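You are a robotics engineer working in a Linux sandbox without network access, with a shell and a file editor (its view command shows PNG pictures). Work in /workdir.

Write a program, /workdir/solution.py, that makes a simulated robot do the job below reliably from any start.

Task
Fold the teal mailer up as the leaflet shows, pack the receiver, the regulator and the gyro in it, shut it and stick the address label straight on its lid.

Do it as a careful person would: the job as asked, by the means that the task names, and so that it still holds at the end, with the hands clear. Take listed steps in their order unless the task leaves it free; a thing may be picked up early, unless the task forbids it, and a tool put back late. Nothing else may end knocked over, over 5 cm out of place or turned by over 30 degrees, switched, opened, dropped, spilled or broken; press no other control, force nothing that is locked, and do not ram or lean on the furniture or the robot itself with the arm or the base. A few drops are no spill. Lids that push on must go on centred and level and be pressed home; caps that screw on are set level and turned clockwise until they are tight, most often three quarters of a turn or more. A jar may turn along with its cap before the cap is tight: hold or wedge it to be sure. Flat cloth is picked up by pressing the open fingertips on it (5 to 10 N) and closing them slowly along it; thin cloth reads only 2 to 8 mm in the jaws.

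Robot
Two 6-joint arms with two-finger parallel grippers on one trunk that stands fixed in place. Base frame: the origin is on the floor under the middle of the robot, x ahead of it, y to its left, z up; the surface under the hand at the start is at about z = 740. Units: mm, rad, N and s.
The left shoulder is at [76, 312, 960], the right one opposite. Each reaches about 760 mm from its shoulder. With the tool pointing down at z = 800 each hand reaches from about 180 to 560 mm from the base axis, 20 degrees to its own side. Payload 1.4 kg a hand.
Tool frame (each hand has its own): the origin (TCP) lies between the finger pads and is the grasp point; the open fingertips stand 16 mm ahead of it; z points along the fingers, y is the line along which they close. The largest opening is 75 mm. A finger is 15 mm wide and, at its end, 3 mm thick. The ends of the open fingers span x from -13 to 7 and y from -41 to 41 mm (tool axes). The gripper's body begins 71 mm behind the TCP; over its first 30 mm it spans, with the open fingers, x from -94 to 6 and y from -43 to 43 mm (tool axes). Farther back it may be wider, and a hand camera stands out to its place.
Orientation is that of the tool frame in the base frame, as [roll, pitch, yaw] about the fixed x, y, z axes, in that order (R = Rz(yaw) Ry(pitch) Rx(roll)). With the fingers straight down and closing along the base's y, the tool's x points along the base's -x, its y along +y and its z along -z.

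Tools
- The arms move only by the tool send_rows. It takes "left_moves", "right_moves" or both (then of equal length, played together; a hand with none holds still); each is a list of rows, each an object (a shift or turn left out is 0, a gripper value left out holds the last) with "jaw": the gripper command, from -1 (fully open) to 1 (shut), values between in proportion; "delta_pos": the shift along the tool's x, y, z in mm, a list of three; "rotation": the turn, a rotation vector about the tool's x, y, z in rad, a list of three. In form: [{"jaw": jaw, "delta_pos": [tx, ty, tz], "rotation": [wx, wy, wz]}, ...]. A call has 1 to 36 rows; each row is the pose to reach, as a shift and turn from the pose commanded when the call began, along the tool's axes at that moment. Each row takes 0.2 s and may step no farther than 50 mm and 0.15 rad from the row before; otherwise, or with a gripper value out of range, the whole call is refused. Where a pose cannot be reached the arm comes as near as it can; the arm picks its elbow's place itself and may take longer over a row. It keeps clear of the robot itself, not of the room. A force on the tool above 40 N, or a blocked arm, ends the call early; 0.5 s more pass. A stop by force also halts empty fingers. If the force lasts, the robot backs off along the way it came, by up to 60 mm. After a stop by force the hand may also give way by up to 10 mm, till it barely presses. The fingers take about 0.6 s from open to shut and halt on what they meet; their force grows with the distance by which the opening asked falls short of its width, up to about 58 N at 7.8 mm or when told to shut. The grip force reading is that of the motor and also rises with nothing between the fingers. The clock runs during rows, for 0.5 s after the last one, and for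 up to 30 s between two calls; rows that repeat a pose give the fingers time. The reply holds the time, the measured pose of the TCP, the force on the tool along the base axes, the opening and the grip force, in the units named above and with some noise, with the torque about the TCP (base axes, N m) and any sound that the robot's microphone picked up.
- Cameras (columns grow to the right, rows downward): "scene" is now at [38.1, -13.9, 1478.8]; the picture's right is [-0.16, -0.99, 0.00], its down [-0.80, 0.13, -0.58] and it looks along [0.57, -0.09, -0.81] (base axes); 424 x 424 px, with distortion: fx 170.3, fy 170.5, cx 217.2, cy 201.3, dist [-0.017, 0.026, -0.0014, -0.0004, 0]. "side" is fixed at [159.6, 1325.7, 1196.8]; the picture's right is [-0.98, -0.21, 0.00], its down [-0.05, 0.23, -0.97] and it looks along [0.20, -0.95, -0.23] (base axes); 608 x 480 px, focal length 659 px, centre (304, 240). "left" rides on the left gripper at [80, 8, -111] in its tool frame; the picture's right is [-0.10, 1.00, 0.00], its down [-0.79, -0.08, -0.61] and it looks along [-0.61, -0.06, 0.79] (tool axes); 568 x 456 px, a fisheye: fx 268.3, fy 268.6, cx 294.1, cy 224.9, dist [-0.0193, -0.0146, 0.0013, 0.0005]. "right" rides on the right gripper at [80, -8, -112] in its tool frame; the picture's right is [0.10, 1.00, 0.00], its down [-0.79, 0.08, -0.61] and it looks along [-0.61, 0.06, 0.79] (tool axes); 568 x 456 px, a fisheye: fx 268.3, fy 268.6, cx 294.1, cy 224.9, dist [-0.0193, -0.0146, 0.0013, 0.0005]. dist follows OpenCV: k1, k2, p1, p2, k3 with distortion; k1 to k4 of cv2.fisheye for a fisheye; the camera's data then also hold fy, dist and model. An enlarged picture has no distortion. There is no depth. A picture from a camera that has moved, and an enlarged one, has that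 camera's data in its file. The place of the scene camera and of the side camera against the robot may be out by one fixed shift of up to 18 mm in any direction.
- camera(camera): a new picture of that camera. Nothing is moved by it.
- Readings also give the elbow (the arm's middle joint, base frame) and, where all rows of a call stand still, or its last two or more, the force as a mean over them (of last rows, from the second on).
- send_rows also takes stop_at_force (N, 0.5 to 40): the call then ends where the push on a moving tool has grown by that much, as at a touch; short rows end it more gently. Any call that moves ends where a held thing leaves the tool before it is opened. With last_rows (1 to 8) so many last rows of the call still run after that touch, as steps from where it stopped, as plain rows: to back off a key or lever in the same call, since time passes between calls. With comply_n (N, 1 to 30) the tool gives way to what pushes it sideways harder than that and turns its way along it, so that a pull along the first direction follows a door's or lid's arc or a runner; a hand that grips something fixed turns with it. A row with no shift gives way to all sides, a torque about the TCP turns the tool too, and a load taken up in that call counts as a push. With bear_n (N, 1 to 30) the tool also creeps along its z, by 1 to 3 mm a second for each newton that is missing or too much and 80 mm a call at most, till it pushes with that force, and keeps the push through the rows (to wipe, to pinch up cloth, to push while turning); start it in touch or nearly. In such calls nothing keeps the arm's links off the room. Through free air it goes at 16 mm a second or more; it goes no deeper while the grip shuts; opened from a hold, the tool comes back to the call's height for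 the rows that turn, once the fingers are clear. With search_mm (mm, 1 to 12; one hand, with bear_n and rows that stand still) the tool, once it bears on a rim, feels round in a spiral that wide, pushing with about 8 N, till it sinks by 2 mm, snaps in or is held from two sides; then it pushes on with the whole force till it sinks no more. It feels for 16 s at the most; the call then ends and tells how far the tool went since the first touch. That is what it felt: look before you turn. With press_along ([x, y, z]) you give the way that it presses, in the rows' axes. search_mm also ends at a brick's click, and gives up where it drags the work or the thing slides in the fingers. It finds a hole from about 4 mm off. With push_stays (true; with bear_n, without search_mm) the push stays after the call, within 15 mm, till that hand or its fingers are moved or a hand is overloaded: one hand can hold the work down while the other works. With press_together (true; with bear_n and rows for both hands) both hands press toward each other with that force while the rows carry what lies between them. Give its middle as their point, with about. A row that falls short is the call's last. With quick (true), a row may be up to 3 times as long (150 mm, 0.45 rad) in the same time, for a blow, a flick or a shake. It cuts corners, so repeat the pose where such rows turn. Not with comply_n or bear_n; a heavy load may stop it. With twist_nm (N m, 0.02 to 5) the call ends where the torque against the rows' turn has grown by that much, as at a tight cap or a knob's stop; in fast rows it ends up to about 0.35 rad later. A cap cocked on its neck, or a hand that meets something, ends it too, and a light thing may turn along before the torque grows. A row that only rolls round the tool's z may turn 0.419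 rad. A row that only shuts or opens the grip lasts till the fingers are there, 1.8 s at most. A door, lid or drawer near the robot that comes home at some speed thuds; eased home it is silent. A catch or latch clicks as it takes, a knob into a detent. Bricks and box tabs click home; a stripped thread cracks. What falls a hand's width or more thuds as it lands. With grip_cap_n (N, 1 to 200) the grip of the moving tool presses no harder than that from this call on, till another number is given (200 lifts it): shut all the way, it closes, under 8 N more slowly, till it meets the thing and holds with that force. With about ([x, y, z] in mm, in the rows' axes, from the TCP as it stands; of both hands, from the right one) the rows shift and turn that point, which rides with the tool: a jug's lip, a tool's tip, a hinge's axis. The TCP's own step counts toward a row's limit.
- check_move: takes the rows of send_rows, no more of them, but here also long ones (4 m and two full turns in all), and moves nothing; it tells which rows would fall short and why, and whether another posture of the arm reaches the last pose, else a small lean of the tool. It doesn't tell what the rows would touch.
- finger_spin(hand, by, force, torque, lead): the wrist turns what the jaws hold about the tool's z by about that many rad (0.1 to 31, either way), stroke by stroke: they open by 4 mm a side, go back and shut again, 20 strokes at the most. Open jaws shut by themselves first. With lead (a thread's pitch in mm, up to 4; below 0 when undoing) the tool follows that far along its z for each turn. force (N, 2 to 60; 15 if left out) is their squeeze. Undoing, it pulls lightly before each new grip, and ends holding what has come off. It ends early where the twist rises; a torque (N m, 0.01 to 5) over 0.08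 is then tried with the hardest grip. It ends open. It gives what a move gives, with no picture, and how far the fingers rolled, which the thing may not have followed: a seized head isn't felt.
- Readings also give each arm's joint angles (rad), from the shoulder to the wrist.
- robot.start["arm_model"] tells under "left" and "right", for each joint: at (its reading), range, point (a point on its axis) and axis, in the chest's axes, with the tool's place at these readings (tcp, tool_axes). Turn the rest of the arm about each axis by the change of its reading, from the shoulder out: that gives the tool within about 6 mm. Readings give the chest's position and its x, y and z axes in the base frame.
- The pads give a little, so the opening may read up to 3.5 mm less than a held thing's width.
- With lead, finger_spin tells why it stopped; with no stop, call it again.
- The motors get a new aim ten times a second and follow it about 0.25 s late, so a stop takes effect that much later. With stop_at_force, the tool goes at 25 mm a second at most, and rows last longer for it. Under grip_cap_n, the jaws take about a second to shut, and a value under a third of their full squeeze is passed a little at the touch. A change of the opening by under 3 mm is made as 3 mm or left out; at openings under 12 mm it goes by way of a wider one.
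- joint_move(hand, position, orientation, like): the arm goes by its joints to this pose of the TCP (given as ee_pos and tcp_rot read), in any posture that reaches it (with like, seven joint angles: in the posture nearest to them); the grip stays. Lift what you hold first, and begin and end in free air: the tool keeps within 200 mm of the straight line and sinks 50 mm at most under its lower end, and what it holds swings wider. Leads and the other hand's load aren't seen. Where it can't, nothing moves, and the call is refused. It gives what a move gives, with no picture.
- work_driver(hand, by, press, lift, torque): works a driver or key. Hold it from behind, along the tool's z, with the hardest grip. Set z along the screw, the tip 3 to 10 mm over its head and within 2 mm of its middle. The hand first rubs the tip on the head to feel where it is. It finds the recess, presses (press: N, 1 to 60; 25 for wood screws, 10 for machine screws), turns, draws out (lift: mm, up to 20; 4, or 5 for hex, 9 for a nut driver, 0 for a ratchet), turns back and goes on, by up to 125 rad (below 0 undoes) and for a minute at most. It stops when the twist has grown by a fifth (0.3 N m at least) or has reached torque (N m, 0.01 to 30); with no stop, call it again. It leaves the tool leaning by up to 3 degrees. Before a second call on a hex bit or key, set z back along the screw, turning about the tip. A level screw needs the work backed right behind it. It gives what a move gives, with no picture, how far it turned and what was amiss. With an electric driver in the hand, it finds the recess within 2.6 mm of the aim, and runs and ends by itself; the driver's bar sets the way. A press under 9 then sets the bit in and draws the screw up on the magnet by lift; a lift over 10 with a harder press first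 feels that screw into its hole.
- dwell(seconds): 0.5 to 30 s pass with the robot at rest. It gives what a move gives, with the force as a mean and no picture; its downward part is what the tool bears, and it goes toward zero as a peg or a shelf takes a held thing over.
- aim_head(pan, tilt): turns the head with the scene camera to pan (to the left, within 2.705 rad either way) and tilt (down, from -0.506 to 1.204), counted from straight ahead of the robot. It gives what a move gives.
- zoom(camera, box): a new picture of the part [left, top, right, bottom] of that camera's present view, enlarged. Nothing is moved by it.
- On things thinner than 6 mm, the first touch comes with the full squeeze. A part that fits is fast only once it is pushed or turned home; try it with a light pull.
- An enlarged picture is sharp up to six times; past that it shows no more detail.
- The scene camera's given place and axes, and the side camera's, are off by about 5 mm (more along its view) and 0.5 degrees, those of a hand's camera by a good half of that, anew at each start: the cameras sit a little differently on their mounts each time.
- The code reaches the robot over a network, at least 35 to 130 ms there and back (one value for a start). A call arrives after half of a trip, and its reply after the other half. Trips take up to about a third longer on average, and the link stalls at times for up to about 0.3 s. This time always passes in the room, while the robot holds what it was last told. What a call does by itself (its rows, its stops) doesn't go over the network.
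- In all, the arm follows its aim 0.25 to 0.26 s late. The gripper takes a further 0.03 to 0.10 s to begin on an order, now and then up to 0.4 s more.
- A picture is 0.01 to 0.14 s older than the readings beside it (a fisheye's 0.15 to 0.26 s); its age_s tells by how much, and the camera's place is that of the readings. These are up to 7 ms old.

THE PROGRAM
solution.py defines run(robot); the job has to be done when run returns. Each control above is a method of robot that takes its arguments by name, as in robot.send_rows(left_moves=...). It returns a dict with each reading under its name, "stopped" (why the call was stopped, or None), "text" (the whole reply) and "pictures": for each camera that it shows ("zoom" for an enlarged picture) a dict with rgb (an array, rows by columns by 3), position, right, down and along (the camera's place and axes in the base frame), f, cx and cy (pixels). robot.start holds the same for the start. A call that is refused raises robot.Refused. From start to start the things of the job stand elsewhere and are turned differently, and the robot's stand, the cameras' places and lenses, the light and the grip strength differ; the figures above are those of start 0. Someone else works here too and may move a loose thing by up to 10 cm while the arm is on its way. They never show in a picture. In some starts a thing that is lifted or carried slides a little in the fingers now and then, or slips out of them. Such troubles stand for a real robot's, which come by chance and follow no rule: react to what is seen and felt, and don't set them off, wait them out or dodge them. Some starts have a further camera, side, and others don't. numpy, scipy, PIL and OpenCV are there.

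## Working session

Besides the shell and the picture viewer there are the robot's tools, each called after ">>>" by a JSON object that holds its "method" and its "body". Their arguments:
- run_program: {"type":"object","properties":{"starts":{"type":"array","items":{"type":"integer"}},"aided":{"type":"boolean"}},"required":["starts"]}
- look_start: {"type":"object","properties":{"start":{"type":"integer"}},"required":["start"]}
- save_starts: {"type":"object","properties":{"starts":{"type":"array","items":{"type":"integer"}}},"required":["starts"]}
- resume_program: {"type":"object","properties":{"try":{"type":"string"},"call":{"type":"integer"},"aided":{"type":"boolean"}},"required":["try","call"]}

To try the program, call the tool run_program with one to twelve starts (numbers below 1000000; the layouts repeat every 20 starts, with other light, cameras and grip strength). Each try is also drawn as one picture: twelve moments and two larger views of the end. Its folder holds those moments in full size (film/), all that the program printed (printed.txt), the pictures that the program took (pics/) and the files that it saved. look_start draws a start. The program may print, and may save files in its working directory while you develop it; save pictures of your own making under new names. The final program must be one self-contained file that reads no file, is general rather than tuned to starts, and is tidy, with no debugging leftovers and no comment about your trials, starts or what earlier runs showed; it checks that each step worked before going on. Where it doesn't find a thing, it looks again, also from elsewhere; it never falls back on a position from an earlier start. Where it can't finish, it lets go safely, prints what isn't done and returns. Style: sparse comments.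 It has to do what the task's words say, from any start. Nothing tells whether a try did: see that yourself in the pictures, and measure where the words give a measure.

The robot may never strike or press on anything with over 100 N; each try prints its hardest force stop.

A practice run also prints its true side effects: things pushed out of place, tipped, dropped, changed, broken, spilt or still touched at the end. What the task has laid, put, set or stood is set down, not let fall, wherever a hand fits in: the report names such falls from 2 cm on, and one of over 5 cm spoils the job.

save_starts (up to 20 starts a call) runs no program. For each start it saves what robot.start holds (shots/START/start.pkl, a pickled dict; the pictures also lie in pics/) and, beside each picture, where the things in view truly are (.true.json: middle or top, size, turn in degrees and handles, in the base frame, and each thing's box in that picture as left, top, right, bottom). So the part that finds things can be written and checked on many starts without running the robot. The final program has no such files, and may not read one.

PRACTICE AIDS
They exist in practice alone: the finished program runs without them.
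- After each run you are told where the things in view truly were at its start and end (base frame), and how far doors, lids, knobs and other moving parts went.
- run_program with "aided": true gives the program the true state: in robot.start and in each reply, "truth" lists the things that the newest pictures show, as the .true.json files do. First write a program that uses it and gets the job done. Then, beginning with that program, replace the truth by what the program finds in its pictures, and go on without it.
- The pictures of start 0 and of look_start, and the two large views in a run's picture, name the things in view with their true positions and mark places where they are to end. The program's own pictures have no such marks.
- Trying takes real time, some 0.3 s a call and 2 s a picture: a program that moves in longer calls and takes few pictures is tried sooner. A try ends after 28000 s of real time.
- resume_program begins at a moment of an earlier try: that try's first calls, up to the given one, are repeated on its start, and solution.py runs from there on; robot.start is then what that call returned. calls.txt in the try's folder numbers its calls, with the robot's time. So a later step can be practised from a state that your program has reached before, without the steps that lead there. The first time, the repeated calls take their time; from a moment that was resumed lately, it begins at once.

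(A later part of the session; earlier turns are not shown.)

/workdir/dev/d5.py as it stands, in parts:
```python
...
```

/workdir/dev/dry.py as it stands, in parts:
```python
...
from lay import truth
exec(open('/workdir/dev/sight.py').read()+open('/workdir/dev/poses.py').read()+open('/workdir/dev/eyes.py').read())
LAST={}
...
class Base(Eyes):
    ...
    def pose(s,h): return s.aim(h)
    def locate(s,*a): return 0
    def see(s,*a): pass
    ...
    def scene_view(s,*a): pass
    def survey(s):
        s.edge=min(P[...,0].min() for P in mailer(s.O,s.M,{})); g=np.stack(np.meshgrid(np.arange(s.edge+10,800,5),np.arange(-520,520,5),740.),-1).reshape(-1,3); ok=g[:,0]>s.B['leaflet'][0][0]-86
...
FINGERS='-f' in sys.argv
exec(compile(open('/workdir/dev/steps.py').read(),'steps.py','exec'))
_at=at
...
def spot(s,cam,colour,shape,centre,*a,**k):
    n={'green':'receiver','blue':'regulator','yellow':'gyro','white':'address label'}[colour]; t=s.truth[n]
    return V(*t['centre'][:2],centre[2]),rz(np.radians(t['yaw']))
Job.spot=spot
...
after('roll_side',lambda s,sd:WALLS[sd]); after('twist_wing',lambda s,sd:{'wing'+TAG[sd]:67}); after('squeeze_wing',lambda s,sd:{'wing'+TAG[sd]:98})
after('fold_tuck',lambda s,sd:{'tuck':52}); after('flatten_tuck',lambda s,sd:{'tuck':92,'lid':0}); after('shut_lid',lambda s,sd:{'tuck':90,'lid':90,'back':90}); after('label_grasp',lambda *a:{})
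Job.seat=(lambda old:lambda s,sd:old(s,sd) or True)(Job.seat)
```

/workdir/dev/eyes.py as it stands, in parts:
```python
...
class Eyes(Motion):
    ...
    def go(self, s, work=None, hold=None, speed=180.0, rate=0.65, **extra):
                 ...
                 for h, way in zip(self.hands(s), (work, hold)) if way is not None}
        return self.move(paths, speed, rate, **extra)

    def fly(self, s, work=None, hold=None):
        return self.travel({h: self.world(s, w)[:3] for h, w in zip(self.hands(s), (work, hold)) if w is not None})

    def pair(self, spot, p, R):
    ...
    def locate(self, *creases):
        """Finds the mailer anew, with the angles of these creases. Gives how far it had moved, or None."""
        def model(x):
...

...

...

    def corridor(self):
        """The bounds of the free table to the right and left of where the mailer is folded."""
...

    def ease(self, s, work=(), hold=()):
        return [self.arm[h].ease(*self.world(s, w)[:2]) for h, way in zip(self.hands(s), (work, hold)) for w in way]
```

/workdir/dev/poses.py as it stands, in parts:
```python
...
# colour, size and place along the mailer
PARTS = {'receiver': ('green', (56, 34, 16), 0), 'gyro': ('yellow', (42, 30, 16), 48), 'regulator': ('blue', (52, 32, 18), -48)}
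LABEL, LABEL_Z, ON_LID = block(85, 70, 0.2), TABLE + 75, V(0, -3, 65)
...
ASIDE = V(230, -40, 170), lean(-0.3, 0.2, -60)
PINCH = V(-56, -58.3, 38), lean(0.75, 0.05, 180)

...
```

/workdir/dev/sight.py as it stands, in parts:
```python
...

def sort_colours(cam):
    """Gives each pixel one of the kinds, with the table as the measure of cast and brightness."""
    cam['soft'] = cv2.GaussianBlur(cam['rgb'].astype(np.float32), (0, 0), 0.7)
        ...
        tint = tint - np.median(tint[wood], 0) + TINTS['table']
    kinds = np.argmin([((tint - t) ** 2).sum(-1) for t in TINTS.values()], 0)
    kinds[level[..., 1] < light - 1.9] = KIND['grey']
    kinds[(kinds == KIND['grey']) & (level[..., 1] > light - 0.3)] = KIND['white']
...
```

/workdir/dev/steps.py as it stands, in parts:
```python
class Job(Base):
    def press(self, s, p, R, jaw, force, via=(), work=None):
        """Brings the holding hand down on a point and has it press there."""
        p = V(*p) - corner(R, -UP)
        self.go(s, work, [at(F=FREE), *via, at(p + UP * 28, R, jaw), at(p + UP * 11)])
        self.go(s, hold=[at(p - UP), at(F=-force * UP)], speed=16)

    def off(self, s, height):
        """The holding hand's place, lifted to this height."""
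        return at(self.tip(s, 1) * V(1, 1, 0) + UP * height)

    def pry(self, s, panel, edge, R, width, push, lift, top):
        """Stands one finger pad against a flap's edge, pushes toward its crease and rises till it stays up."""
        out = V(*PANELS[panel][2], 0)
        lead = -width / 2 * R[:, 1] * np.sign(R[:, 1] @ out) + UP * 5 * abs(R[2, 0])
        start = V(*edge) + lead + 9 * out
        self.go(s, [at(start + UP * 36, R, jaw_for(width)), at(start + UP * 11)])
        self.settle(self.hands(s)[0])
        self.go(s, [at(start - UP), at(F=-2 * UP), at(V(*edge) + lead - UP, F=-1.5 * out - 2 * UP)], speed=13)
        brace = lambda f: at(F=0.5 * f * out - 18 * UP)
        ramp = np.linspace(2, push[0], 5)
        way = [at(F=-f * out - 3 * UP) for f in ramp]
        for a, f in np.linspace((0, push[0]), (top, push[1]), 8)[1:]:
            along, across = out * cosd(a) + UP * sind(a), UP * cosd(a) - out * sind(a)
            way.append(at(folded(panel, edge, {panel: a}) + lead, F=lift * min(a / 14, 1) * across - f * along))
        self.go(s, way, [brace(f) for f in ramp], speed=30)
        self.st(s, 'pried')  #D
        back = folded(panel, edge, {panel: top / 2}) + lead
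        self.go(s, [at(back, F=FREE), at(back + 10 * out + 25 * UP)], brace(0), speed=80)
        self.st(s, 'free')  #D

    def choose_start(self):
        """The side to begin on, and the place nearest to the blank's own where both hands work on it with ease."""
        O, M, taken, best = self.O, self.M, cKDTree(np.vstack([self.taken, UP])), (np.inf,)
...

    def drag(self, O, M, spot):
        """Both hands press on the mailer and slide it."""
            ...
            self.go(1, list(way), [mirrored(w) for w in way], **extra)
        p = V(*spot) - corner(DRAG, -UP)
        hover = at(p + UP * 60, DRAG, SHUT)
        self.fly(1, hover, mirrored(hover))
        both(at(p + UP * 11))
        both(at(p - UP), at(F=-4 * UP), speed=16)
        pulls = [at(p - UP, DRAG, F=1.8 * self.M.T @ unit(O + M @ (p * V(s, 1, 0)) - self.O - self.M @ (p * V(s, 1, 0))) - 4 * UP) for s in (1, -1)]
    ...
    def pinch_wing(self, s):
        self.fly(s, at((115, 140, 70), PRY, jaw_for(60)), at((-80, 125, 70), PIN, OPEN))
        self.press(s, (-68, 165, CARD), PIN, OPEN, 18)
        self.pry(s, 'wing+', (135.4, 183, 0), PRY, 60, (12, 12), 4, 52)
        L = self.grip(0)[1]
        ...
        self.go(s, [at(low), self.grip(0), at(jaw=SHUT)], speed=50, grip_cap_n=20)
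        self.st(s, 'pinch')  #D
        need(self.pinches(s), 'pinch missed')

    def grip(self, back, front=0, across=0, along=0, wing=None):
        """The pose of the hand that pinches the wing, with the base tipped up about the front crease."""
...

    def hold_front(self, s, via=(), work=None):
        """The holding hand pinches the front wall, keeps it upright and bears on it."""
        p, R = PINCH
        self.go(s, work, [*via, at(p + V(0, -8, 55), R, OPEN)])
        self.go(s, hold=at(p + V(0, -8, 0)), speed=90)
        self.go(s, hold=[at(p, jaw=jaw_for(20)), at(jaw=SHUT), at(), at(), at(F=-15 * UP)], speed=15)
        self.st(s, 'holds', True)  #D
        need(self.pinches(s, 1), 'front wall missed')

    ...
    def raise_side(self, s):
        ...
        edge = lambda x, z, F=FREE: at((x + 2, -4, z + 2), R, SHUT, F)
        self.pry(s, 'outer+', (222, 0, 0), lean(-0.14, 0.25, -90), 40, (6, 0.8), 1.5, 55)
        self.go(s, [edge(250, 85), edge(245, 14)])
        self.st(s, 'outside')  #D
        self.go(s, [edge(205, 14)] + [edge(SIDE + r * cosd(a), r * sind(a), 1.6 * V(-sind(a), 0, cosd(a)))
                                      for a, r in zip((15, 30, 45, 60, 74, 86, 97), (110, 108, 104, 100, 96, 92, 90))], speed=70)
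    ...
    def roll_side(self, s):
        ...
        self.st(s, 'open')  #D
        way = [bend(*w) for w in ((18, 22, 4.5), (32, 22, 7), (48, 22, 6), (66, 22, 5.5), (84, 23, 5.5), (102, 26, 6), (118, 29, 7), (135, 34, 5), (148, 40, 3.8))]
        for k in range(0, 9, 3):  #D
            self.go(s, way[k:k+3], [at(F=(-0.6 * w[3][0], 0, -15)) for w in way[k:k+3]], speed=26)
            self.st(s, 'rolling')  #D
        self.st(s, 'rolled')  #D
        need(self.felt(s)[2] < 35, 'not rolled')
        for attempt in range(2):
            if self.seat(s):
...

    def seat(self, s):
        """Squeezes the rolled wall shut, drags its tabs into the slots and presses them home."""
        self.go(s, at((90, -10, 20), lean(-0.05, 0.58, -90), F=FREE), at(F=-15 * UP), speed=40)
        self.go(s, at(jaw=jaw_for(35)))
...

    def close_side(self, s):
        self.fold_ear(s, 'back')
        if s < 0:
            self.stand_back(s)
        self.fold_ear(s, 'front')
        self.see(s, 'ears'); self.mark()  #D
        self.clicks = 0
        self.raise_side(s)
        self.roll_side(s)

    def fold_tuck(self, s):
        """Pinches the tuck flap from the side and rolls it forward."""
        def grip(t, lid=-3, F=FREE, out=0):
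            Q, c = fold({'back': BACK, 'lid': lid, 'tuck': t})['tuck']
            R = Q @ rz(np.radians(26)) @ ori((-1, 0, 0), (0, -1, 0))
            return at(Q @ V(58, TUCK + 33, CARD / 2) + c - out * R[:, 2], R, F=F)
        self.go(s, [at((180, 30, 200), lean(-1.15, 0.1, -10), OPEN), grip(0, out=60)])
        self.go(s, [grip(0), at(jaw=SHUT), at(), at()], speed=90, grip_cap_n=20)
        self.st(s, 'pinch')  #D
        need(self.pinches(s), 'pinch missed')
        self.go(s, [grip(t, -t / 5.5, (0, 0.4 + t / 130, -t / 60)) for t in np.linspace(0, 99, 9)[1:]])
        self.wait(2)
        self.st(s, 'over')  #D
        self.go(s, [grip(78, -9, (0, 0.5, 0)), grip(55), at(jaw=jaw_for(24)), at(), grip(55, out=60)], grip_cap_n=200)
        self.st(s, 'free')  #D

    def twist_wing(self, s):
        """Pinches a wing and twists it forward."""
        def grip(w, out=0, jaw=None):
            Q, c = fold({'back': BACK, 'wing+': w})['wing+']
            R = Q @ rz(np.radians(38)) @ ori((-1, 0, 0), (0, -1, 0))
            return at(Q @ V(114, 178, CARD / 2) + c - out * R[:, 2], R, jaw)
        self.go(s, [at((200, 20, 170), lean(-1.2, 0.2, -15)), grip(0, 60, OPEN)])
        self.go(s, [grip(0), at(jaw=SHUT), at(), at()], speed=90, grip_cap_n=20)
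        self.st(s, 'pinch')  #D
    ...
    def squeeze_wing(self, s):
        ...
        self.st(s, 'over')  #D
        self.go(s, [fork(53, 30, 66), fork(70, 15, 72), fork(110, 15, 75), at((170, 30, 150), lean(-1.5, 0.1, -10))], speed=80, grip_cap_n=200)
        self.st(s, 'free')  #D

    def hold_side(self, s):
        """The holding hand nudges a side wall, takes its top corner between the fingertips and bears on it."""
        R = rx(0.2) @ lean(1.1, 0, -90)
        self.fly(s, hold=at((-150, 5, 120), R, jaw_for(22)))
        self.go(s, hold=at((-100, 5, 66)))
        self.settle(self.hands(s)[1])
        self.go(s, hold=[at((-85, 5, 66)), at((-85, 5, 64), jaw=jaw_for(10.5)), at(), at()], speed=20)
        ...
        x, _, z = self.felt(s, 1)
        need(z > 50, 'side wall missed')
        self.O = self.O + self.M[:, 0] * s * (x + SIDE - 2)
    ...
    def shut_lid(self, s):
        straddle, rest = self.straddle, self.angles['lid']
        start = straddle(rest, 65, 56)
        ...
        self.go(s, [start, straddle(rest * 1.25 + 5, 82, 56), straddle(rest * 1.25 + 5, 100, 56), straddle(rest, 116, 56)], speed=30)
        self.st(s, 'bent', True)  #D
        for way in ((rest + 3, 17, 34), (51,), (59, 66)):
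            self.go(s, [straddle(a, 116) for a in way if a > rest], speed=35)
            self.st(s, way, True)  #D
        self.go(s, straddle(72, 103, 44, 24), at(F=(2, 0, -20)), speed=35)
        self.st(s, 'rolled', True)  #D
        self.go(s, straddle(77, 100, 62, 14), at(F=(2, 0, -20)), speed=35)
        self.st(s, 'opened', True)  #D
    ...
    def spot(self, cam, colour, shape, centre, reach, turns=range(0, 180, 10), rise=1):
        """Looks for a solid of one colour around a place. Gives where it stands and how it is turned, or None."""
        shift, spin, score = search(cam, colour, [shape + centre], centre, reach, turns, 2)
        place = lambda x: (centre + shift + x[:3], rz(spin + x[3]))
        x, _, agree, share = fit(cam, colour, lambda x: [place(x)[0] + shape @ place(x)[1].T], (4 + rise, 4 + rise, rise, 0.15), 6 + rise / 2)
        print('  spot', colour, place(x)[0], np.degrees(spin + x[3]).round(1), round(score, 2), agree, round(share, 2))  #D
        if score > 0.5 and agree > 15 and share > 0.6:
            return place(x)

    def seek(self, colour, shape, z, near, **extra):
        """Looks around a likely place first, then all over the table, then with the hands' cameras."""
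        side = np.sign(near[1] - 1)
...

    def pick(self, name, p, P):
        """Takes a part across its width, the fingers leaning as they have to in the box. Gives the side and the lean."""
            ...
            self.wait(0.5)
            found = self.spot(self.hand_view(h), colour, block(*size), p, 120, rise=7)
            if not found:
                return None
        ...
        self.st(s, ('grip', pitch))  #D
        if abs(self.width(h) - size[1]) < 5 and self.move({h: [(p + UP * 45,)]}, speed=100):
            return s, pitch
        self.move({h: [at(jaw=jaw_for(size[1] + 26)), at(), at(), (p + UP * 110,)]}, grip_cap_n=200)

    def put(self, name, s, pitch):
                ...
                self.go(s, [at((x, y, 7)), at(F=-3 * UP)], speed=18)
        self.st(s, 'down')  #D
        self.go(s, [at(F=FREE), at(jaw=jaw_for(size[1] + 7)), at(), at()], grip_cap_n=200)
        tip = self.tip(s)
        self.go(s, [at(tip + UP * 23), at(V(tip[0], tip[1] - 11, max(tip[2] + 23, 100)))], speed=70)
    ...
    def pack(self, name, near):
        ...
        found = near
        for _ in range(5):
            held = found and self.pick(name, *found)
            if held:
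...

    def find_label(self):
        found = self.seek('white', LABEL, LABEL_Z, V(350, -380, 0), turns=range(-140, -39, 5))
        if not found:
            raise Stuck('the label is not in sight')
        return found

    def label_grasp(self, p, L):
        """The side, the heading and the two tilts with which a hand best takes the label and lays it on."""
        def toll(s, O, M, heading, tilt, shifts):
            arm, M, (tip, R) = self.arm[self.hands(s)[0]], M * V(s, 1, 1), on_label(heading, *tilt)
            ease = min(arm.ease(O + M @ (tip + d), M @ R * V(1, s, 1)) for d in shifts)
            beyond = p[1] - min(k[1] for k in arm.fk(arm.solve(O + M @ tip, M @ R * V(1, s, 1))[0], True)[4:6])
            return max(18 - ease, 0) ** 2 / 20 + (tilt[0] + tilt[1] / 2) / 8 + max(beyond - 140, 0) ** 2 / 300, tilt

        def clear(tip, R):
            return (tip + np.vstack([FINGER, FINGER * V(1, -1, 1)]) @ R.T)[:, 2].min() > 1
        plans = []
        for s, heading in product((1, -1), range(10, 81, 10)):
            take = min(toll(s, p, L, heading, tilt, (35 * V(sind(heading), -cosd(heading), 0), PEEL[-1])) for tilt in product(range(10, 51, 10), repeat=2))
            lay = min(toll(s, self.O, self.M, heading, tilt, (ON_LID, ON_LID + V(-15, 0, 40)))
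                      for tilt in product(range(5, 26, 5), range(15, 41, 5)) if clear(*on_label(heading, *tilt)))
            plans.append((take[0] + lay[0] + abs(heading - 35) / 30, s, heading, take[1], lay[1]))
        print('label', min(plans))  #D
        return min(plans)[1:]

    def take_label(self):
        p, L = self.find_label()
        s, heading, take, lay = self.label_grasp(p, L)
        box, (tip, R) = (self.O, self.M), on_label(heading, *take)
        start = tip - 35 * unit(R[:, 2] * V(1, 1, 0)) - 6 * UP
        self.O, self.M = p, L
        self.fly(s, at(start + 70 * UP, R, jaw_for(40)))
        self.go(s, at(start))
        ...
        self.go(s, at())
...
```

```bash
cd /workdir && cp dev/steps.py dev/steps_099.py && cp dev/eyes.py dev/eyes_099.py && python3 - <<'E'
s=open('dev/steps.py').read()
def rep(a,b,n=1):
    global s
    assert s.count(a)==n,(a,s.count(a)); s=s.replace(a,b)
def cut(a,b):
    i=s.index(a); j=s.index(b,i); return s[i:j]
def meth(name):
    i=s.index(f'    def {name}('); j=s.find('\n    def ',i+5)
    return (s[i:j] if j>0 else s[i:]).rstrip('\n')+'\n'

# small changes to the tested moves
rep("""        self.fly(1, hover, mirrored(hover))
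""","""        self.fly(1, hover, mirrored(hover))
        self.unmoved()
""")
rep("def drag(self, O, M, spot):","def drag(self, O, M):")
rep("p = V(*spot) - corner(DRAG, -UP)","p = V(85, 10, CARD) - corner(DRAG, -UP)")
rep("""at((-80, 125, 70), PIN, OPEN))
""","""at((-80, 125, 70), PIN, OPEN))
        self.unmoved()
""")
rep("""        self.st(s, 'pinch')  #D
        need(self.pinches(s), 'pinch missed')

    def grip(""","""        self.st(s, 'pinch')  #D

    def grip(""")
rep("40, (6, 0.8), 1.5, 55)","40, (6, 2.6), 1.5, 55)")
rep("edge(245, 14)])","edge(245, 9)])"); rep("[edge(205, 14)]","[edge(205, 10)]")
rep(cut("        way = [bend(*w) for w in ((18","    def seat("),'''        way = [bend(*w) for w in ((18, 22, 4.5), (32, 22, 7), (48, 22, 6), (66, 22, 5.5), (84, 23, 5.5), (102, 26, 6),
                                  (118, 29, 7), (135, 34, 5), (148, 40, 3.8))]
        for part in (way[:3], way[3:6], way[6:]):
            self.go(s, part, [at(F=(-0.6 * w[3][0], 0, -15)) for w in part], speed=26)
            self.st(s, 'rolling')  #D

''')
rep("""        self.go(s, at((90, -10, 20), lean(-0.05, 0.58, -90), F=FREE), at(F=-15 * UP), speed=40)""",
    """        self.go(s, at((90, -10, 20), ASTRIDE, F=FREE), at(F=-15 * UP), speed=40)""")
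rep("""        self.go(s, work, [*via, at(p + V(0, -8, 55), R, OPEN)])
        self.go(s, hold=at(p + V(0, -8, 0)), speed=90)""","""        self.go(s, hold=at(p + V(0, -8, 55), R, OPEN))
        self.unmoved()
        self.go(s, hold=at(p + V(0, -8, 0)), speed=90)""")
rep("def hold_front(self, s, via=(), work=None):","def hold_front(self, s):")
rep("'front wall missed'","'the front wall was missed'")
rep("need(z > 50, 'side wall missed')","need(z > 50, 'the side wall was missed')")
rep("""        need(self.pinches(s), 'pinch missed')
        self.go(s, [grip(t, -t""","""        need(self.pinches(s), 'the tuck flap was missed')
        self.go(s, [grip(t, -t""")
rep("need(self.pinches(s), 'pinch missed')","need(self.pinches(s), 'the wing was missed')")
rep("""        self.st(s, 'over')  #D
        self.go(s, [fork(53, 30, 66)""","""        self.st(s, 'over')  #D
        folded_flat = self.width(self.hands(s)[0]) > 4.5
        self.go(s, [fork(53, 30, 66)""")
rep("""speed=80, grip_cap_n=200)
        self.st(s, 'free')  #D

    def hold_side""","""speed=80, grip_cap_n=200)
        self.st(s, 'free')  #D
        need(folded_flat, 'the wing did not fold')

    def hold_side""")
rep("""R, jaw_for(22)))
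        self.go(s, hold=at((-100, 5, 66)))""","""R, jaw_for(22)))
        self.unmoved()
        self.go(s, hold=at((-100, 5, 66)))""")
rep("""        shift, spin, score = search(cam, colour, [shape + centre], centre, reach, turns, 2)
        place = lambda x: (centre + shift + x[:3], rz(spin + x[3]))
        x, _, agree, share = fit(cam, colour, lambda x: [place(x)[0] + shape @ place(x)[1].T], (4 + rise, 4 + rise, rise, 0.15), 6 + rise / 2)
        print('  spot', colour, place(x)[0], np.degrees(spin + x[3]).round(1), round(score, 2), agree, round(share, 2))  #D
        if score > 0.5 and agree > 15 and share > 0.6:
            return place(x)
""","""        place = lambda x: (centre + shift + x[:3], rz(spin + x[3]))
        for pale in (None, colour):
            shift, spin, score = search(sort_colours(cam, pale), colour, [shape + centre], centre, reach, turns, 2)
            x, _, agree, share = fit(cam, colour, lambda x: [place(x)[0] + shape @ place(x)[1].T], (4 + rise, 4 + rise, rise, 0.15), 6 + rise / 2)
            print('  spot', colour, place(x)[0], np.degrees(spin + x[3]).round(1), round(score, 2), agree, round(share, 2))  #D
            if score > 0.5 and agree > 15 and share > 0.6:
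                return place(x)
""")
rep("""    def pick(self, name, p, P):""","""    def pick(self, name, p, P, blind):""")
rep("""p, 120, rise=7)
""","""p, 120, rise=7) or (blind and (p - 4 * UP, P))
""")
rep("""        if abs(self.width(h) - size[1]) < 5 and self.move({h: [(p + UP * 45,)]}, speed=100):
""","""        if abs(self.width(h) - size[1]) < 5 and self.move({h: [(p + UP * 45,)]}, speed=100):
            self.carrier = h
""")
rep("""        self.st(s, 'down')  #D
""","""        self.st(s, 'down')  #D
        self.carrier = None
""")
rep("""        for _ in range(5):
            held = found and self.pick(name, *found)""","""        for attempt in range(5):
            held = found and self.pick(name, *found, attempt > 1)""")

M={n:meth(n) for n in '''press off pry choose_start glide drag pinch_wing grip lift_lid break_front crease_front on_lid crease_back hold_front stand_back fold_ear
raise_side roll_side seat shift let_go fold_tuck twist_wing flatten_tuck squeeze_wing hold_side straddle shut_lid spot seek pick put packed pack label_grasp'''.split()}
M['head']='''class Job(Base):
    carrier = None

    def retry(self, step):
        """Does a step. Where it goes wrong, clears the hands away, finds the mailer again and starts the step over."""
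        for _ in range(2):
            try:
                return step()
            except Stuck as trouble:
                print('RETRY', trouble)  #D
                self.withdraw()
                self.locate(*[crease for crease, angle in self.angles.items() if angle < 80])
        step()

    def withdraw(self):
        """Sets down or lets go of what the hands hold, and takes them out of the way."""
        self.move({h: [at(*self.pose(h), F=FREE)] for h in HANDS})
        if self.carrier:
            self.move({self.carrier: [at(self.pose(self.carrier)[0] * V(1, 1, 0) + TABLE * UP)]}, speed=25, stop_at_force=8)
            self.carrier = None
        self.move({h: [at(jaw=jaw_for(min(self.width(h) + 24, 75)))] * 4 for h in HANDS}, grip_cap_n=200)
        for h in HANDS:
            p, R = self.pose(h)
            if p[2] < TABLE + 160 or abs(p[1] - self.O[1]) < 200:
                p = p - 45 * R[:, 2]
                self.move({h: [at(p), at(V(*p[:2], max(p[2], TABLE + 140)))]}, speed=80)
            if SIGN[h] * (self.O[1] - p[1]) < 200:
                self.move({h: [at(V(p[0], self.O[1] - 200 * SIGN[h], max(p[2], TABLE + 170)))]})
        self.pair(V(400, 0, TABLE), *ASIDE)

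    def unmoved(self):
        need(self.locate() < 15, 'the mailer has been moved')
'''
M['size_up']='''    def size_up(self):
        for tilt in (1.08, 0.98, 1.18):
            self.call('aim_head', pan=0, tilt=tilt)
            if self.calibrate():
                self.park()
                self.locate()
                return
        raise Stuck('the flat mailer is not in sight')
'''
M['break_creases']='''    def break_creases(self):
        """Breaks the long creases, and on the way carries the blank by its wing to where it is folded."""
        if self.angles.get('back', 0) < 15:
            self.park()
            self.survey()
            self.side, O, M = self.choose_start()
            if not np.allclose(O + M[0], self.O + self.M[0]):
                self.drag(O, M)
                self.locate()
                self.st(1, 'located')  #D
            self.pinch_wing(self.side)
        else:
            p, R, _, _ = self.grip(self.angles['back'], wing=15)
            self.fly(self.side, at(p - 70 * R[:, 2], R, jaw_for(60)), at((-130, -40, 70), HOLD))
            self.go(self.side, [at(p), at(jaw=SHUT), at(), at()], speed=60, grip_cap_n=20)
        s = self.side
        need(self.pinches(s), 'the wing was missed')
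        self.lift_lid(s)
        self.angles.update({'back': 40 if self.pinches(s) else 18, 'wing' + TAG[s]: 55})
        need(self.pinches(s), 'the wing slipped out')
        self.glide(s, V(380, np.clip(0, self.right + 240, self.left - 255), TABLE), SQUARE, self.grip(40), at((-130, -40, 70), HOLD), speed=70)
        self.st(s, 'carried')  #D
        self.locate('back')
        need(self.pinches(s), 'the wing slipped out')
        self.break_front(s)
        self.angles = {'front': 26, 'back': 45}
        self.locate('front', 'back')
        self.st(1, 'located')  #D
        need(self.angles['front'] > 12 and self.angles['back'] > 25, 'the long creases did not break')
'''
M['fold_walls']='''    def fold_walls(self):
        if self.angles['front'] < 55:
            self.crease_front(self.angles['front'])
            self.angles['front'] = 78
            self.locate('front', 'back')
            self.st(1, 'located')  #D
            need(self.angles['front'] > 55, 'the front wall does not stay up')
        self.crease_back(self.angles['back'])
        self.go(1, at((190, -40, 150)), [at(F=FREE), self.off(1, 40), at((-170, -40, 170))])
        self.angles['back'] = 86
        self.locate('front', 'back')
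        self.st(1, 'located')  #D
        need(self.angles['back'] > 74, 'the back wall does not stay up')
'''
M['close_side']='''    def close_side(self, s):
        """Folds in the ears of one side and rolls its wall over them till both tabs click."""
        self.hold_front(s)
        self.shift(s, max(0, self.right + 340) if s > 0 else np.clip(0, self.right + 232, self.left - 270))
        self.angles['front'] = 87
        self.locate(*['back'] * (s < 0))
        self.st(s, 'located')  #D
        if 'front ear' + TAG[s] not in self.angles:
            self.fold_ear(s, 'back')
            if s < 0:
                self.stand_back(s)
            self.fold_ear(s, 'front')
            self.angles.update({'front ear' + TAG[s]: 96, 'back ear' + TAG[s]: 92})
        self.mark()  #D
        self.clicks = 0
        for _ in range(3):
            self.raise_side(s)
            self.angles['outer' + TAG[s]] = 50
            self.roll_side(s)
            if not self.seat(s):
                self.go(s, at((90, -35, 90), ASTRIDE, jaw_for(50)))
                self.seat(s)
            if self.clicks >= 2:
                break
            self.go(s, [at((100, -40, 160)), at((250, -30, 160))])
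        need(self.clicks >= 2, 'the tabs of a side wall did not click')
        self.angles.update(WALLS[s], front=89, back=89)
        self.go(s, at(*ASIDE))
        if s > 0:
            self.shift(s, max(min(0, self.left - 290), self.right + 300))
        self.let_go(s)
        self.locate()
        self.st(1, 'located')  #D
'''
M['fold_flaps']='''    def fold_flaps(self, s):
        """Folds the wing on one side, and after the second wing the tuck flap."""
        self.hold_front(s)
        if not -15 < self.O[1] < 70 or abs(self.O[0] - self.depth) > 30 or abs(self.M[0, 0]) > 0.15:
            self.shift(s, max(0, self.right + 300))
            self.locate()
        wing = 'wing' + TAG[s]
        if self.angles.get(wing, 0) < 35:
            self.twist_wing(s)
            self.angles[wing] = 63
        if self.angles[wing] < 90:
            self.squeeze_wing(s)
            self.angles[wing] = 98
        if s < 0:
            if 'tuck' not in self.angles:
                self.fold_tuck(s)
                self.angles['tuck'] = 57
            self.flatten_tuck(s)
            self.angles.update(tuck=65, lid=0)
        self.go(s, at(*ASIDE))
        self.let_go(s)
        self.locate(*['lid'] * (s < 0))
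        self.st(s, 'located')  #D

    def lid_angle(self):
        """How far the lid is shut, as a hand sees it from the side."""
        self.fly(1, at(*BESIDE, SHUT))
        self.wait(0.5)
        cam, fits = self.hand_view('right'), []
        for a in range(0, 91, 15):
            shape = lambda x: mailer(self.O + V(*x[:2], 0), self.M, {**self.angles, 'lid': a + x[2], 'tuck': 65 if a < 90 else 88})
            x, _, agree, share = fit(cam, 'teal', shape, (3, 3, 6), 12)
            fits.append((agree * share ** 4, a + x[2]))
        print('  lid', V(*fits).round().astype(int).tolist())  #D
        return max(fits)[1]

    def close_lid(self):
        rest = self.lid_angle()
        if rest < 84:
            self.angles.update(lid=rest, tuck=65)
            self.hold_side(1)
            self.shut_lid(1)
            self.pair(self.O, *ASIDE)
            self.angles['lid'] = self.lid_angle()
            self.st(1, 'looked')  #D
            need(self.angles['lid'] > 84, 'the lid does not stay shut')
        self.angles.update(lid=91, tuck=88, back=90)
        self.locate()
'''
M['pack_all']='''    def pack_all(self):
        self.park()
        places = {name: self.seek(colour, block(*size), TABLE + 4, V(450, 300, 0)) for name, (colour, size, _) in PARTS.items()}
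        for name, place in places.items():
            if not (place and self.packed(place[0])):
                self.pack(name, place)
        self.locate()
'''
M['label']='''    def find_label(self):
        self.park()
        found = self.seek('white', LABEL, LABEL_Z, V(350, -380, 0), turns=UPRIGHT)
        need(found, 'the label is not in sight')
        return found

    def take_label(self):
        """Peels the label off its feeder by the near corner."""
        p, L = self.find_label()
        s, heading, take, lay = self.label_grasp(p, L)
        box, h, (tip, R) = (self.O, self.M), self.hands(s)[0], on_label(heading, *take)
        start = tip - 35 * unit(R[:, 2] * V(1, 1, 0)) - 6 * UP
        try:
            self.O, self.M = p, L
            self.fly(s, at(start + 60 * UP, R, jaw_for(40)))
            self.wait(0.5)
            seen = self.spot(self.hand_view(h), 'white', LABEL, p, 120, UPRIGHT, 3)
            need(not seen or np.linalg.norm(seen[0] - p) < 16, 'the label has been moved')
            self.go(s, at(start))
            self.settle(h)
            self.go(s, at())
            self.spot(self.hand_view(h), 'white', LABEL, p, 120, UPRIGHT, 3)  #D
            print('truth', self.T['address label']['centre'], self.T['address label']['yaw']) if self.T else 0  #D
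            self.go(s, at(tip), speed=40)
            self.go(s, [at(jaw=jaw_for(14)), at(), at(), at(jaw=SHUT), at(), at()], grip_cap_n=20)
            self.st(s, 'label')  #D
            self.go(s, [at(tip + d) for d in PEEL], speed=25)
            self.lab(s, 'peeled')  #D
        finally:
            self.O, self.M = box
        tip, R = on_label(heading, *lay, 1)
        self.go(s, at(tip + ON_LID + 30 * UP, R))
        need(not self.spot(self.scene_view(p, 170), 'white', LABEL, p, 110, UPRIGHT), 'the label was missed')
        return s, heading, lay

    def stick_label(self, s, heading, tilt):
        """Lays the label down from its far corner, pins it while the jaws let go, and dabs it on."""
        def hold(lift, up=0):
            tip, R = on_label(heading, *tilt, lift)
            return at(tip + ON_LID + up * UP, R)
        self.fly(s, hold=at((-150, 30, 150), lean(0.6, -0.1, 180), SHUT))
        self.locate()
        self.go(s, hold(1, 30))
        self.settle(self.hands(s)[0])
        self.go(s, hold(1, 12), speed=60)
        self.lab(s, 'over'); self.mark()  #D
        self.go(s, [hold(lift) for lift in np.linspace(1, 0, 5)], speed=15)
        self.lab(s, 'laid')  #D
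        self.go(s, hold=[at((-5, 10, 100)), at((-5, 10, 76))])
        self.go(s, hold=[at((-5, 10, 65)), at(F=-8 * UP)], speed=15)
        tip, out = self.tip(s), on_label(0, *tilt)[1] @ unit((-1, 0, -0.8))
        self.go(s, [at(jaw=jaw_for(12)), at(), at(), at(tip + 36 * out)], speed=20, grip_cap_n=200)
        self.lab(s, 'out')  #D
        self.go(s, at(tip + 36 * out + V(50, 10, 30)))
        self.fly(s, at(*ASIDE, SHUT))
        dabs = [at(F=FREE), self.off(s, 80)]
        for x, y in ((28, -22), (28, 22), (-28, 22), (-28, -22), (0, -22), (0, 22)):
            dabs += [at((x, y, 80)), at((x, y, 65)), at(F=-7 * UP), at(F=FREE), at((x, y, 80))]
        self.go(s, hold=dabs + [at((-150, 0, 150))], speed=40)
        self.lab(s, 'dabbed')  #D

    def check(self):
        self.park()
        self.locate()
        centre = self.O + self.M @ ON_LID
        found = self.spot(self.scene_view(centre, 140), 'white', LABEL, centre, 60, range(-180, 0, 5))
        need(found, 'the label is not on the lid')
        need(abs(turn_of(self.M.T @ found[1])[2]) < np.radians(5), 'the label is not straight')

    def plan(self):
        return [('finding the mailer', self.size_up),
                ('breaking its long creases', lambda: self.retry(self.break_creases)),
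                ('the front and back walls', lambda: self.retry(self.fold_walls)),
                ('the left side', lambda: self.retry(lambda: self.close_side(-1))),
                ('the right side', lambda: self.retry(lambda: self.close_side(1))),
                ('packing the parts', lambda: self.retry(self.pack_all)),
                ('the right wing', lambda: self.retry(lambda: self.fold_flaps(1))),
                ('the left wing and the tuck flap', lambda: self.retry(lambda: self.fold_flaps(-1))),
                ('shutting the lid', lambda: self.retry(self.close_lid)),
                ('the label', lambda: (self.stick_label(*self.retry(self.take_label)), self.check()))]
'''
order='''head press off pry size_up choose_start glide drag pinch_wing grip lift_lid break_front break_creases crease_front on_lid crease_back fold_walls
hold_front shift let_go stand_back fold_ear raise_side roll_side seat close_side spot seek pick put packed pack pack_all twist_wing squeeze_wing fold_tuck flatten_tuck
hold_side straddle shut_lid fold_flaps label_grasp label'''.split()
assert set(order)==set(M),set(M)^set(order)
s='\n'.join(M[n] for n in order)
rep("straddle, rest = self.straddle, self.angles['lid']","straddle, rest = self.straddle, max(self.angles['lid'], 0)")
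rep("""        self.st(s, 'rolled', True)  #D
""","""        self.st(s, 'rolled', True)  #D
""")
rep("""        self.st(s, 'bent', True)  #D
        for way in ((rest + 3, 17, 34), (51,), (59, 66)):
            self.go(s, [straddle(a, 116) for a in way if a > rest], speed=35)
            self.st(s, way, True)  #D
""","""        self.st(s, 'bent', True)  #D
        for way in ((rest + 3, 17, 34), (51,), (59, 66)):
            need(np.linalg.norm(self.tip(s) - self.felt(s)) < 24, 'the tuck flap slipped')
            self.go(s, [straddle(a, 116) for a in way if a > rest], speed=35)
            self.st(s, way, True)  #D
""")
open('dev/steps.py','w').write(s)

s=open('dev/eyes.py').read()
rep("""        return self.move(paths, speed, rate, **extra)
""","""        return self.unhindered(self.move(paths, speed, rate, **extra))
""")
rep("""        return self.travel({h: self.world(s, w)[:3] for h, w in zip(self.hands(s), (work, hold)) if w is not None})
""","""        return self.unhindered(self.travel({h: self.world(s, w)[:3] for h, w in zip(self.hands(s), (work, hold)) if w is not None}))

    def unhindered(self, done):
        stop = self.reply['stopped']
        need(not stop or 'left the tool' in stop, 'a hand ran into something')
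        return done
""")
rep(cut('''        """Finds the mailer anew''','''    def survey'''),'''        """Finds the mailer anew, with the angles of these creases, and tells how far it had moved."""
        def model(x):
            return mailer(O + V(*x[:2], 0), rz(x[2]) @ M, {**self.angles, **angles(x)})

        def angles(x):
            return {name: self.angles.get(name, 0) + a for name, a in zip(creases, x[3:])}
        for look in ('near', 'wide', *HANDS):
            O, M = self.O, self.M
            if look == 'wide':
                shift, spin, _ = search(self.scene_view(O, 420), 'teal', mailer(O, M, self.angles), O, 130, range(-45, 46, 3), 4)
                O, M = O + shift, rz(spin) @ M
            cam = self.hand_view(look) if look in HANDS else self.scene_view(O + M @ V(0, 70, 30), 290)
            x, _, agree, share = fit(cam, 'teal', model, (10, 10, 0.06, *[10] * len(creases)), 18)
            print('  locate', look, x[:2], np.degrees(x[2]).round(1), {k: round(a) for k, a in angles(x).items()}, agree, round(share, 2))  #D
            if agree > 50 and share > (0.7 if look == 'near' else 0.62):
                O, M = O + V(*x[:2], 0), rz(x[2]) @ M
                moved = np.linalg.norm(O - self.O) + 200 * np.linalg.norm(turn_of(M @ self.M.T))
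                self.O, self.M, self.angles = O, M, {**self.angles, **angles(x)}
                return moved
        raise Stuck('the mailer is not in sight')

''')
rep(cut('''    def corridor(self):''','''    def ease('''),'''    def make_room(self):
        """Notes the free table's bounds to the right and left, and how far ahead the mailer can be folded."""
        x, y, _ = self.taken.T
        beside, ahead = y[np.abs(x - 400) < 80], x[(np.abs(y - self.O[1]) < 90) & (x > self.O[0])]
        self.right, self.left = beside[beside < self.O[1] - 80].max(initial=-480), beside[beside > self.O[1] + 80].min(initial=480)
        self.depth = np.clip(ahead.min(initial=800) - 215, 370, 400)
        print('corridor', self.right, self.left, self.depth)  #D

''')
open('dev/eyes.py','w').write(s)

s=open('dev/steps.py').read()
rep("            self.survey()\n","            self.survey()\n            self.make_room()\n")
open('dev/steps.py','w').write(s)

s=open('dev/sight.py').read()
rep('''def sort_colours(cam):
    """Gives each pixel one of the kinds, with the table as the measure of cast and brightness."""''','''def sort_colours(cam, pale=None):
    """Gives each pixel one of the kinds, with the table as the measure of cast and brightness. One kind may be pale from glare."""''')
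rep('''    kinds = np.argmin([((tint - t) ** 2).sum(-1) for t in TINTS.values()], 0)
''','''    kinds = np.argmin([np.min([((tint - V(*t) * k) ** 2).sum(-1) for k in (1, 0.55)[:1 + (name == pale)]], 0) for name, t in TINTS.items()], 0)
''')
open('dev/sight.py','w').write(s)

s=open('dev/poses.py').read()
rep("""PARTS = {'receiver': ('green', (56, 34, 16), 0), 'gyro': ('yellow', (42, 30, 16), 48), 'regulator': ('blue', (52, 32, 18), -48)}""",
"""PARTS = {'receiver': ('green', (56, 34, 16), 0), 'regulator': ('blue', (52, 32, 18), -48), 'gyro': ('yellow', (42, 30, 16), 48)}""")
rep("PEEL =","UPRIGHT = range(-140, -39, 5)\nPEEL =")
rep("PINCH = V(","BESIDE = V(200, -15, 70), lean(-0.35, 0.2, -20)\nASTRIDE = lean(-0.05, 0.58, -90)\nPINCH = V(")
open('dev/poses.py','w').write(s)
E
cat > dev/e.py <<'E'
def run(robot):
    import sys
    out, sys.stdout = sys.stdout, open('out.txt', 'w', buffering=1)
    b = Job(robot)
    try:
        for k, (name, step) in enumerate(b.plan()):
            if k >= getattr(b, 'first', 0):
                print('STAGE', k); step(); print('clock', b.reply['clock']); b.first = k + 1; b.mark()
    except Exception as e:
        import traceback; traceback.print_exc(file=sys.stdout); print(k, repr(e), file=out)
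        if isinstance(e, Stuck): b.withdraw()
    b.save(); sys.stdout.close(); sys.stdout = out
E
python3 - <<'E'
s=open('/workdir/dev/dry.py').read()
s=s.replace("    def locate(s,*a): return 0","    reply={'stopped':None}\n    def locate(s,*a): return 0")
s=s.replace("after('flatten_tuck',lambda s,sd:{'tuck':92,'lid':0})","after('flatten_tuck',lambda s,sd:{'tuck':65,'lid':0})")
s=s.replace("Job.seat=(lambda old:lambda s,sd:old(s,sd) or True)(Job.seat)","""def seat(s,sd,old=Job.seat):
    s.clicks=0; old(s,sd); s.clicks=2; return True
Job.seat=seat
Job.stage=lambda s,k:s.plan()[k][1]()
def lid_angle(s):
    s.fly(1,at(*BESIDE,SHUT)); return s.A.get('lid',0)
Job.lid_angle=lid_angle
Job.check=lambda s:s.park()
_w=Job.squeeze_wing
def squeeze_wing(s,sd):
    s.width=lambda h:7; _w(s,sd); del s.width
Job.squeeze_wing=squeeze_wing
Job.T={}""")
s=s.replace("    return V(*t['centre'][:2],centre[2]),rz(np.radians(t['yaw']))","    if colour=='white' and a[0]==110: return None\n    return V(*t['centre'][:2],centre[2]),rz(np.radians(t['yaw']))")
open('/workdir/dev/dry.py','w').write(s)
E
python3 dev/d5.py 4 89 2>&1 | tail -40
```

```text
  shut_lid:569 r m=1j4 r elbow=38
  shut_lid:570 r m=11j4 r elbow=35
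  shut_lid:573 r m=15j4 r elbow=39
  pair:249 r m=15j4 l m=15j4
label (np.float64(6.3368178568376035), 1, 30, (10, 20), (5, 40))
  take_label:670 r m=18j4 r plank=26
  take_label:674 r plank=7
  take_label:676 r plank=7
  take_label:679 r m=16j5 r plank=0 r obst feeder=11finger
  take_label:680 r m=16j5 r plank=0 r obst feeder=10finger
  take_label:682 r m=16j5 r plank=0 r obst feeder=17finger
  take_label:687 r m=-5j3 r plank=18
  stick_label:696 l m=17j4
  stick_label:698 r plank=26
  stick_label:700 r plank=13
  stick_label:702 r m=15j4 r plank=12
  stick_label:705 cgap=38
  stick_label:707 r m=8j3 r plank=0 cgap=33
  stick_label:709 r m=3j3 r plank=0
  stick_label:710 r m=12j3 r plank=19
  pair:249 r m=15j4 l m=15j4
```

```bash
cd /workdir && grep -n "def parts" -A28 dev/geo.py | head -60; grep -n "def plank" -A4 dev/geo.py
cat > /tmp/t.py <<'E'
import sys; sys.path.insert(0,'/workdir/dev')
from dry import *
b=Job(4); b.O,b.M=V(385,-10,740),SQUARE
A=b.arm['right']
def show(O,M,h,tilt,d):
    tip,R=on_label(h,*tilt); p=O+M@(tip+d); R=M@R; q,_=A.solve(p-R@TIP,R); P=parts(A,q,10)
    print(h,tilt,d,'ease',round(A.ease(p,R)),{n:round(plank(v)) for n,v in P.items() if plank(v)<50},np.degrees(np.minimum(q-A.LOW,A.HIGH-q)).round())
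L=rz(np.radians(-94))
for tilt in ((10,10),(10,20),(20,20),(30,20)):
    show(V(328,-466,815),L,30,tilt,V(0,0,0)); show(V(328,-466,815),L,30,tilt,V(17,-30,-6))
for h in (30,50):
  for tilt in ((5,40),(15,30),(25,25)):
    show(b.O,b.M,h,tilt,ON_LID); show(b.O,b.M,h,tilt,ON_LID+V(6,-22,13));show(b.O,b.M,h,tilt,ON_LID+V(27,-14,18))
E
python3 /tmp/t.py
```

```text
22:def parts(arm,q,width):
23-    p,R,sh,el,wr,hub,mo=arm.fk(q,True)
24-    f=np.vstack([(FING+[0,width/2,0])*[1,s,1] for s in (1,-1)])
25-    ac=rz(arm.sign*q[0])[:,1]
26-    return dict(finger=p+f@R.T, body=p+BODY@R.T, cam=p+CAMB@R.T,
27-        wrist=np.vstack([_cyl(hub-mo*30,hub-mo*100,31),_cyl(wr-ac*42,wr+ac*42,33),_cyl(wr,hub,40)]), fore=_cyl(wr,el,36,14))
28-def sheet(angles,d=4):
29-    out={}
30-    for n,(R,t) in fold(angles).items():
31-        o=np.array(PANELS[n][3],np.float32); lo,hi=o.min(0),o.max(0)
32-        g=[(x,y) for x in np.arange(lo[0],hi[0],d) for y in np.arange(lo[1],hi[1],d) if cv2.pointPolygonTest(o,(float(x),float(y)),False)>0]
33-        for a,b in zip(o,np.roll(o,1,0)): g+=[a+(b-a)*u for u in np.linspace(0,1,int(np.linalg.norm(b-a)/2)+2)]
34-        g=np.array(g); out[n]=np.c_[g,np.full(len(g),1.5)]@R.T+t
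35-    return out
36-def plank(P):
37-    d=np.maximum(np.abs(P-[0,0,830])-[160,450,30],0); return np.linalg.norm(d,axis=1).min()
38-def frame(x,y,yaw): return V(x,y,740),rz(np.radians(yaw))
39-def check(F,angles,tag='',draw=None,**hands):
40-    """hands: r=(tip,R,width) in the M frame"""
41-    O,M=F; S=sheet(angles); names=np.concatenate([[n]*len(v) for n,v in S.items()]); T=cKDTree(np.vstack(list(S.values()))); H={}; out=tag
42-    for k,(tip,R,w) in hands.items():
43-        a=Arm({'r':'right','l':'left'}[k]); q,m=a.ik(O+M@V(*tip)-M@R@TIP,M@R); P=parts(a,q,w); j=np.minimum(q-a.LOW,a.HIGH-q).argmin()
44-        out+=f' | {k} m{np.degrees(m):.0f}(j{j+1}) plank{plank(np.vstack(list(P.values()))):.0f}'
45-        P={n:(v-O)@M for n,v in P.items()}; H[k]=P
46-        for n,v in P.items():
47-            d,i=T.query(v); b=d.argmin()
48-            if d[b]<15: out+=f' {n}:{names[i[b]]}={d[b]-1.5:.0f}'
49-            if n!='finger' and v[:,2].min()<15: out+=f' {n}:table={v[:,2].min():.0f}'
50-    if len(H)==2:
36:def plank(P):
37-    d=np.maximum(np.abs(P-[0,0,830])-[160,450,30],0); return np.linalg.norm(d,axis=1).min()
38-def frame(x,y,yaw): return V(x,y,740),rz(np.radians(yaw))
39-def check(F,angles,tag='',draw=None,**hands):
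40-    """hands: r=(tip,R,width) in the M frame"""
30 (10, 10) [0. 0. 0.] ease 8 {'cam': 1} [76. 71. 63. 42. 13. 89.]
30 (10, 10) [ 17. -30.  -6.] ease 16 {'cam': 16} [70. 65. 70. 24. 16. 71.]
30 (10, 20) [0. 0. 0.] ease 2 {'cam': 0} [77. 81. 54. 57. 16. 95.]
30 (10, 20) [ 17. -30.  -6.] ease 17 {'cam': 9} [71. 75. 61. 39. 18. 78.]
30 (20, 20) [0. 0. 0.] ease 3 {'cam': 0} [ 79.  88.  49.  65.  25. 110.]
30 (20, 20) [ 17. -30.  -6.] ease 9 {'cam': 6} [73. 83. 55. 51. 25. 96.]
30 (30, 20) [0. 0. 0.] ease 28 {'cam': 18} [ 81.  93.  48.  66.  34. 115.]
30 (30, 20) [ 17. -30.  -6.] ease 23 {'cam': 12} [ 75.  89.  52.  57.  33. 110.]
30 (5, 40) [ 0. -3. 65.] ease 15 {'body': 46, 'cam': 19, 'wrist': 39} [127.  90.  16.  15.  65.  52.]
30 (5, 40) [  6. -25.  78.] ease 3 {'body': 47, 'cam': 0, 'wrist': 37} [123.  96.  11.  17.  62.  51.]
30 (5, 40) [ 27. -17.  83.] ease 9 {'cam': 5, 'wrist': 46} [129.  99.   9.  16.  67.  53.]
30 (15, 30) [ 0. -3. 65.] ease 16 {'cam': 22, 'wrist': 45} [128.  92.  16.  22.  67.  38.]
30 (15, 30) [  6. -25.  78.] ease 9 {'cam': 0, 'wrist': 42} [125.  99.  11.  25.  64.  36.]
30 (15, 30) [ 27. -17.  83.] ease 9 {'cam': 8} [131. 102.   9.  24.  69.  39.]
30 (25, 25) [ 0. -3. 65.] ease 19 {'cam': 31} [129.  98.  19.  37.  69.  27.]
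30 (25, 25) [  6. -25.  78.] ease 14 {'cam': 22} [126. 101.  14.  40.  67.  25.]
30 (25, 25) [ 27. -17.  83.] ease 12 {'cam': 31} [132.  98.  12.  40.  71.  29.]
50 (5, 40) [ 0. -3. 65.] ease 21 {'cam': 26} [140.  99.  21.  37.  81.  58.]
50 (5, 40) [  6. -25.  78.] ease 14 {'cam': 5} [138. 100.  16.  40.  83.  57.]
50 (5, 40) [ 27. -17.  83.] ease 16 {'cam': 14} [144.  98.  16.  42.  78.  60.]
50 (15, 30) [ 0. -3. 65.] ease 20 {'cam': 30} [143.  95.  20.  33.  77.  45.]
50 (15, 30) [  6. -25.  78.] ease 15 {'cam': 20} [141. 102.  15.  34.  78.  44.]
50 (15, 30) [ 27. -17.  83.] ease 15 {'cam': 29} [147. 102.  15.  37.  74.  47.]
50 (25, 25) [ 0. -3. 65.] ease 22 {'cam': 48} [144.  96.  22.  38.  75.  36.]
50 (25, 25) [  6. -25.  78.] ease 17 {'cam': 42} [142. 103.  17.  40.  76.  35.]
50 (25, 25) [ 27. -17.  83.] ease 16 {} [148. 101.  16.  43.  72.  38.]
```

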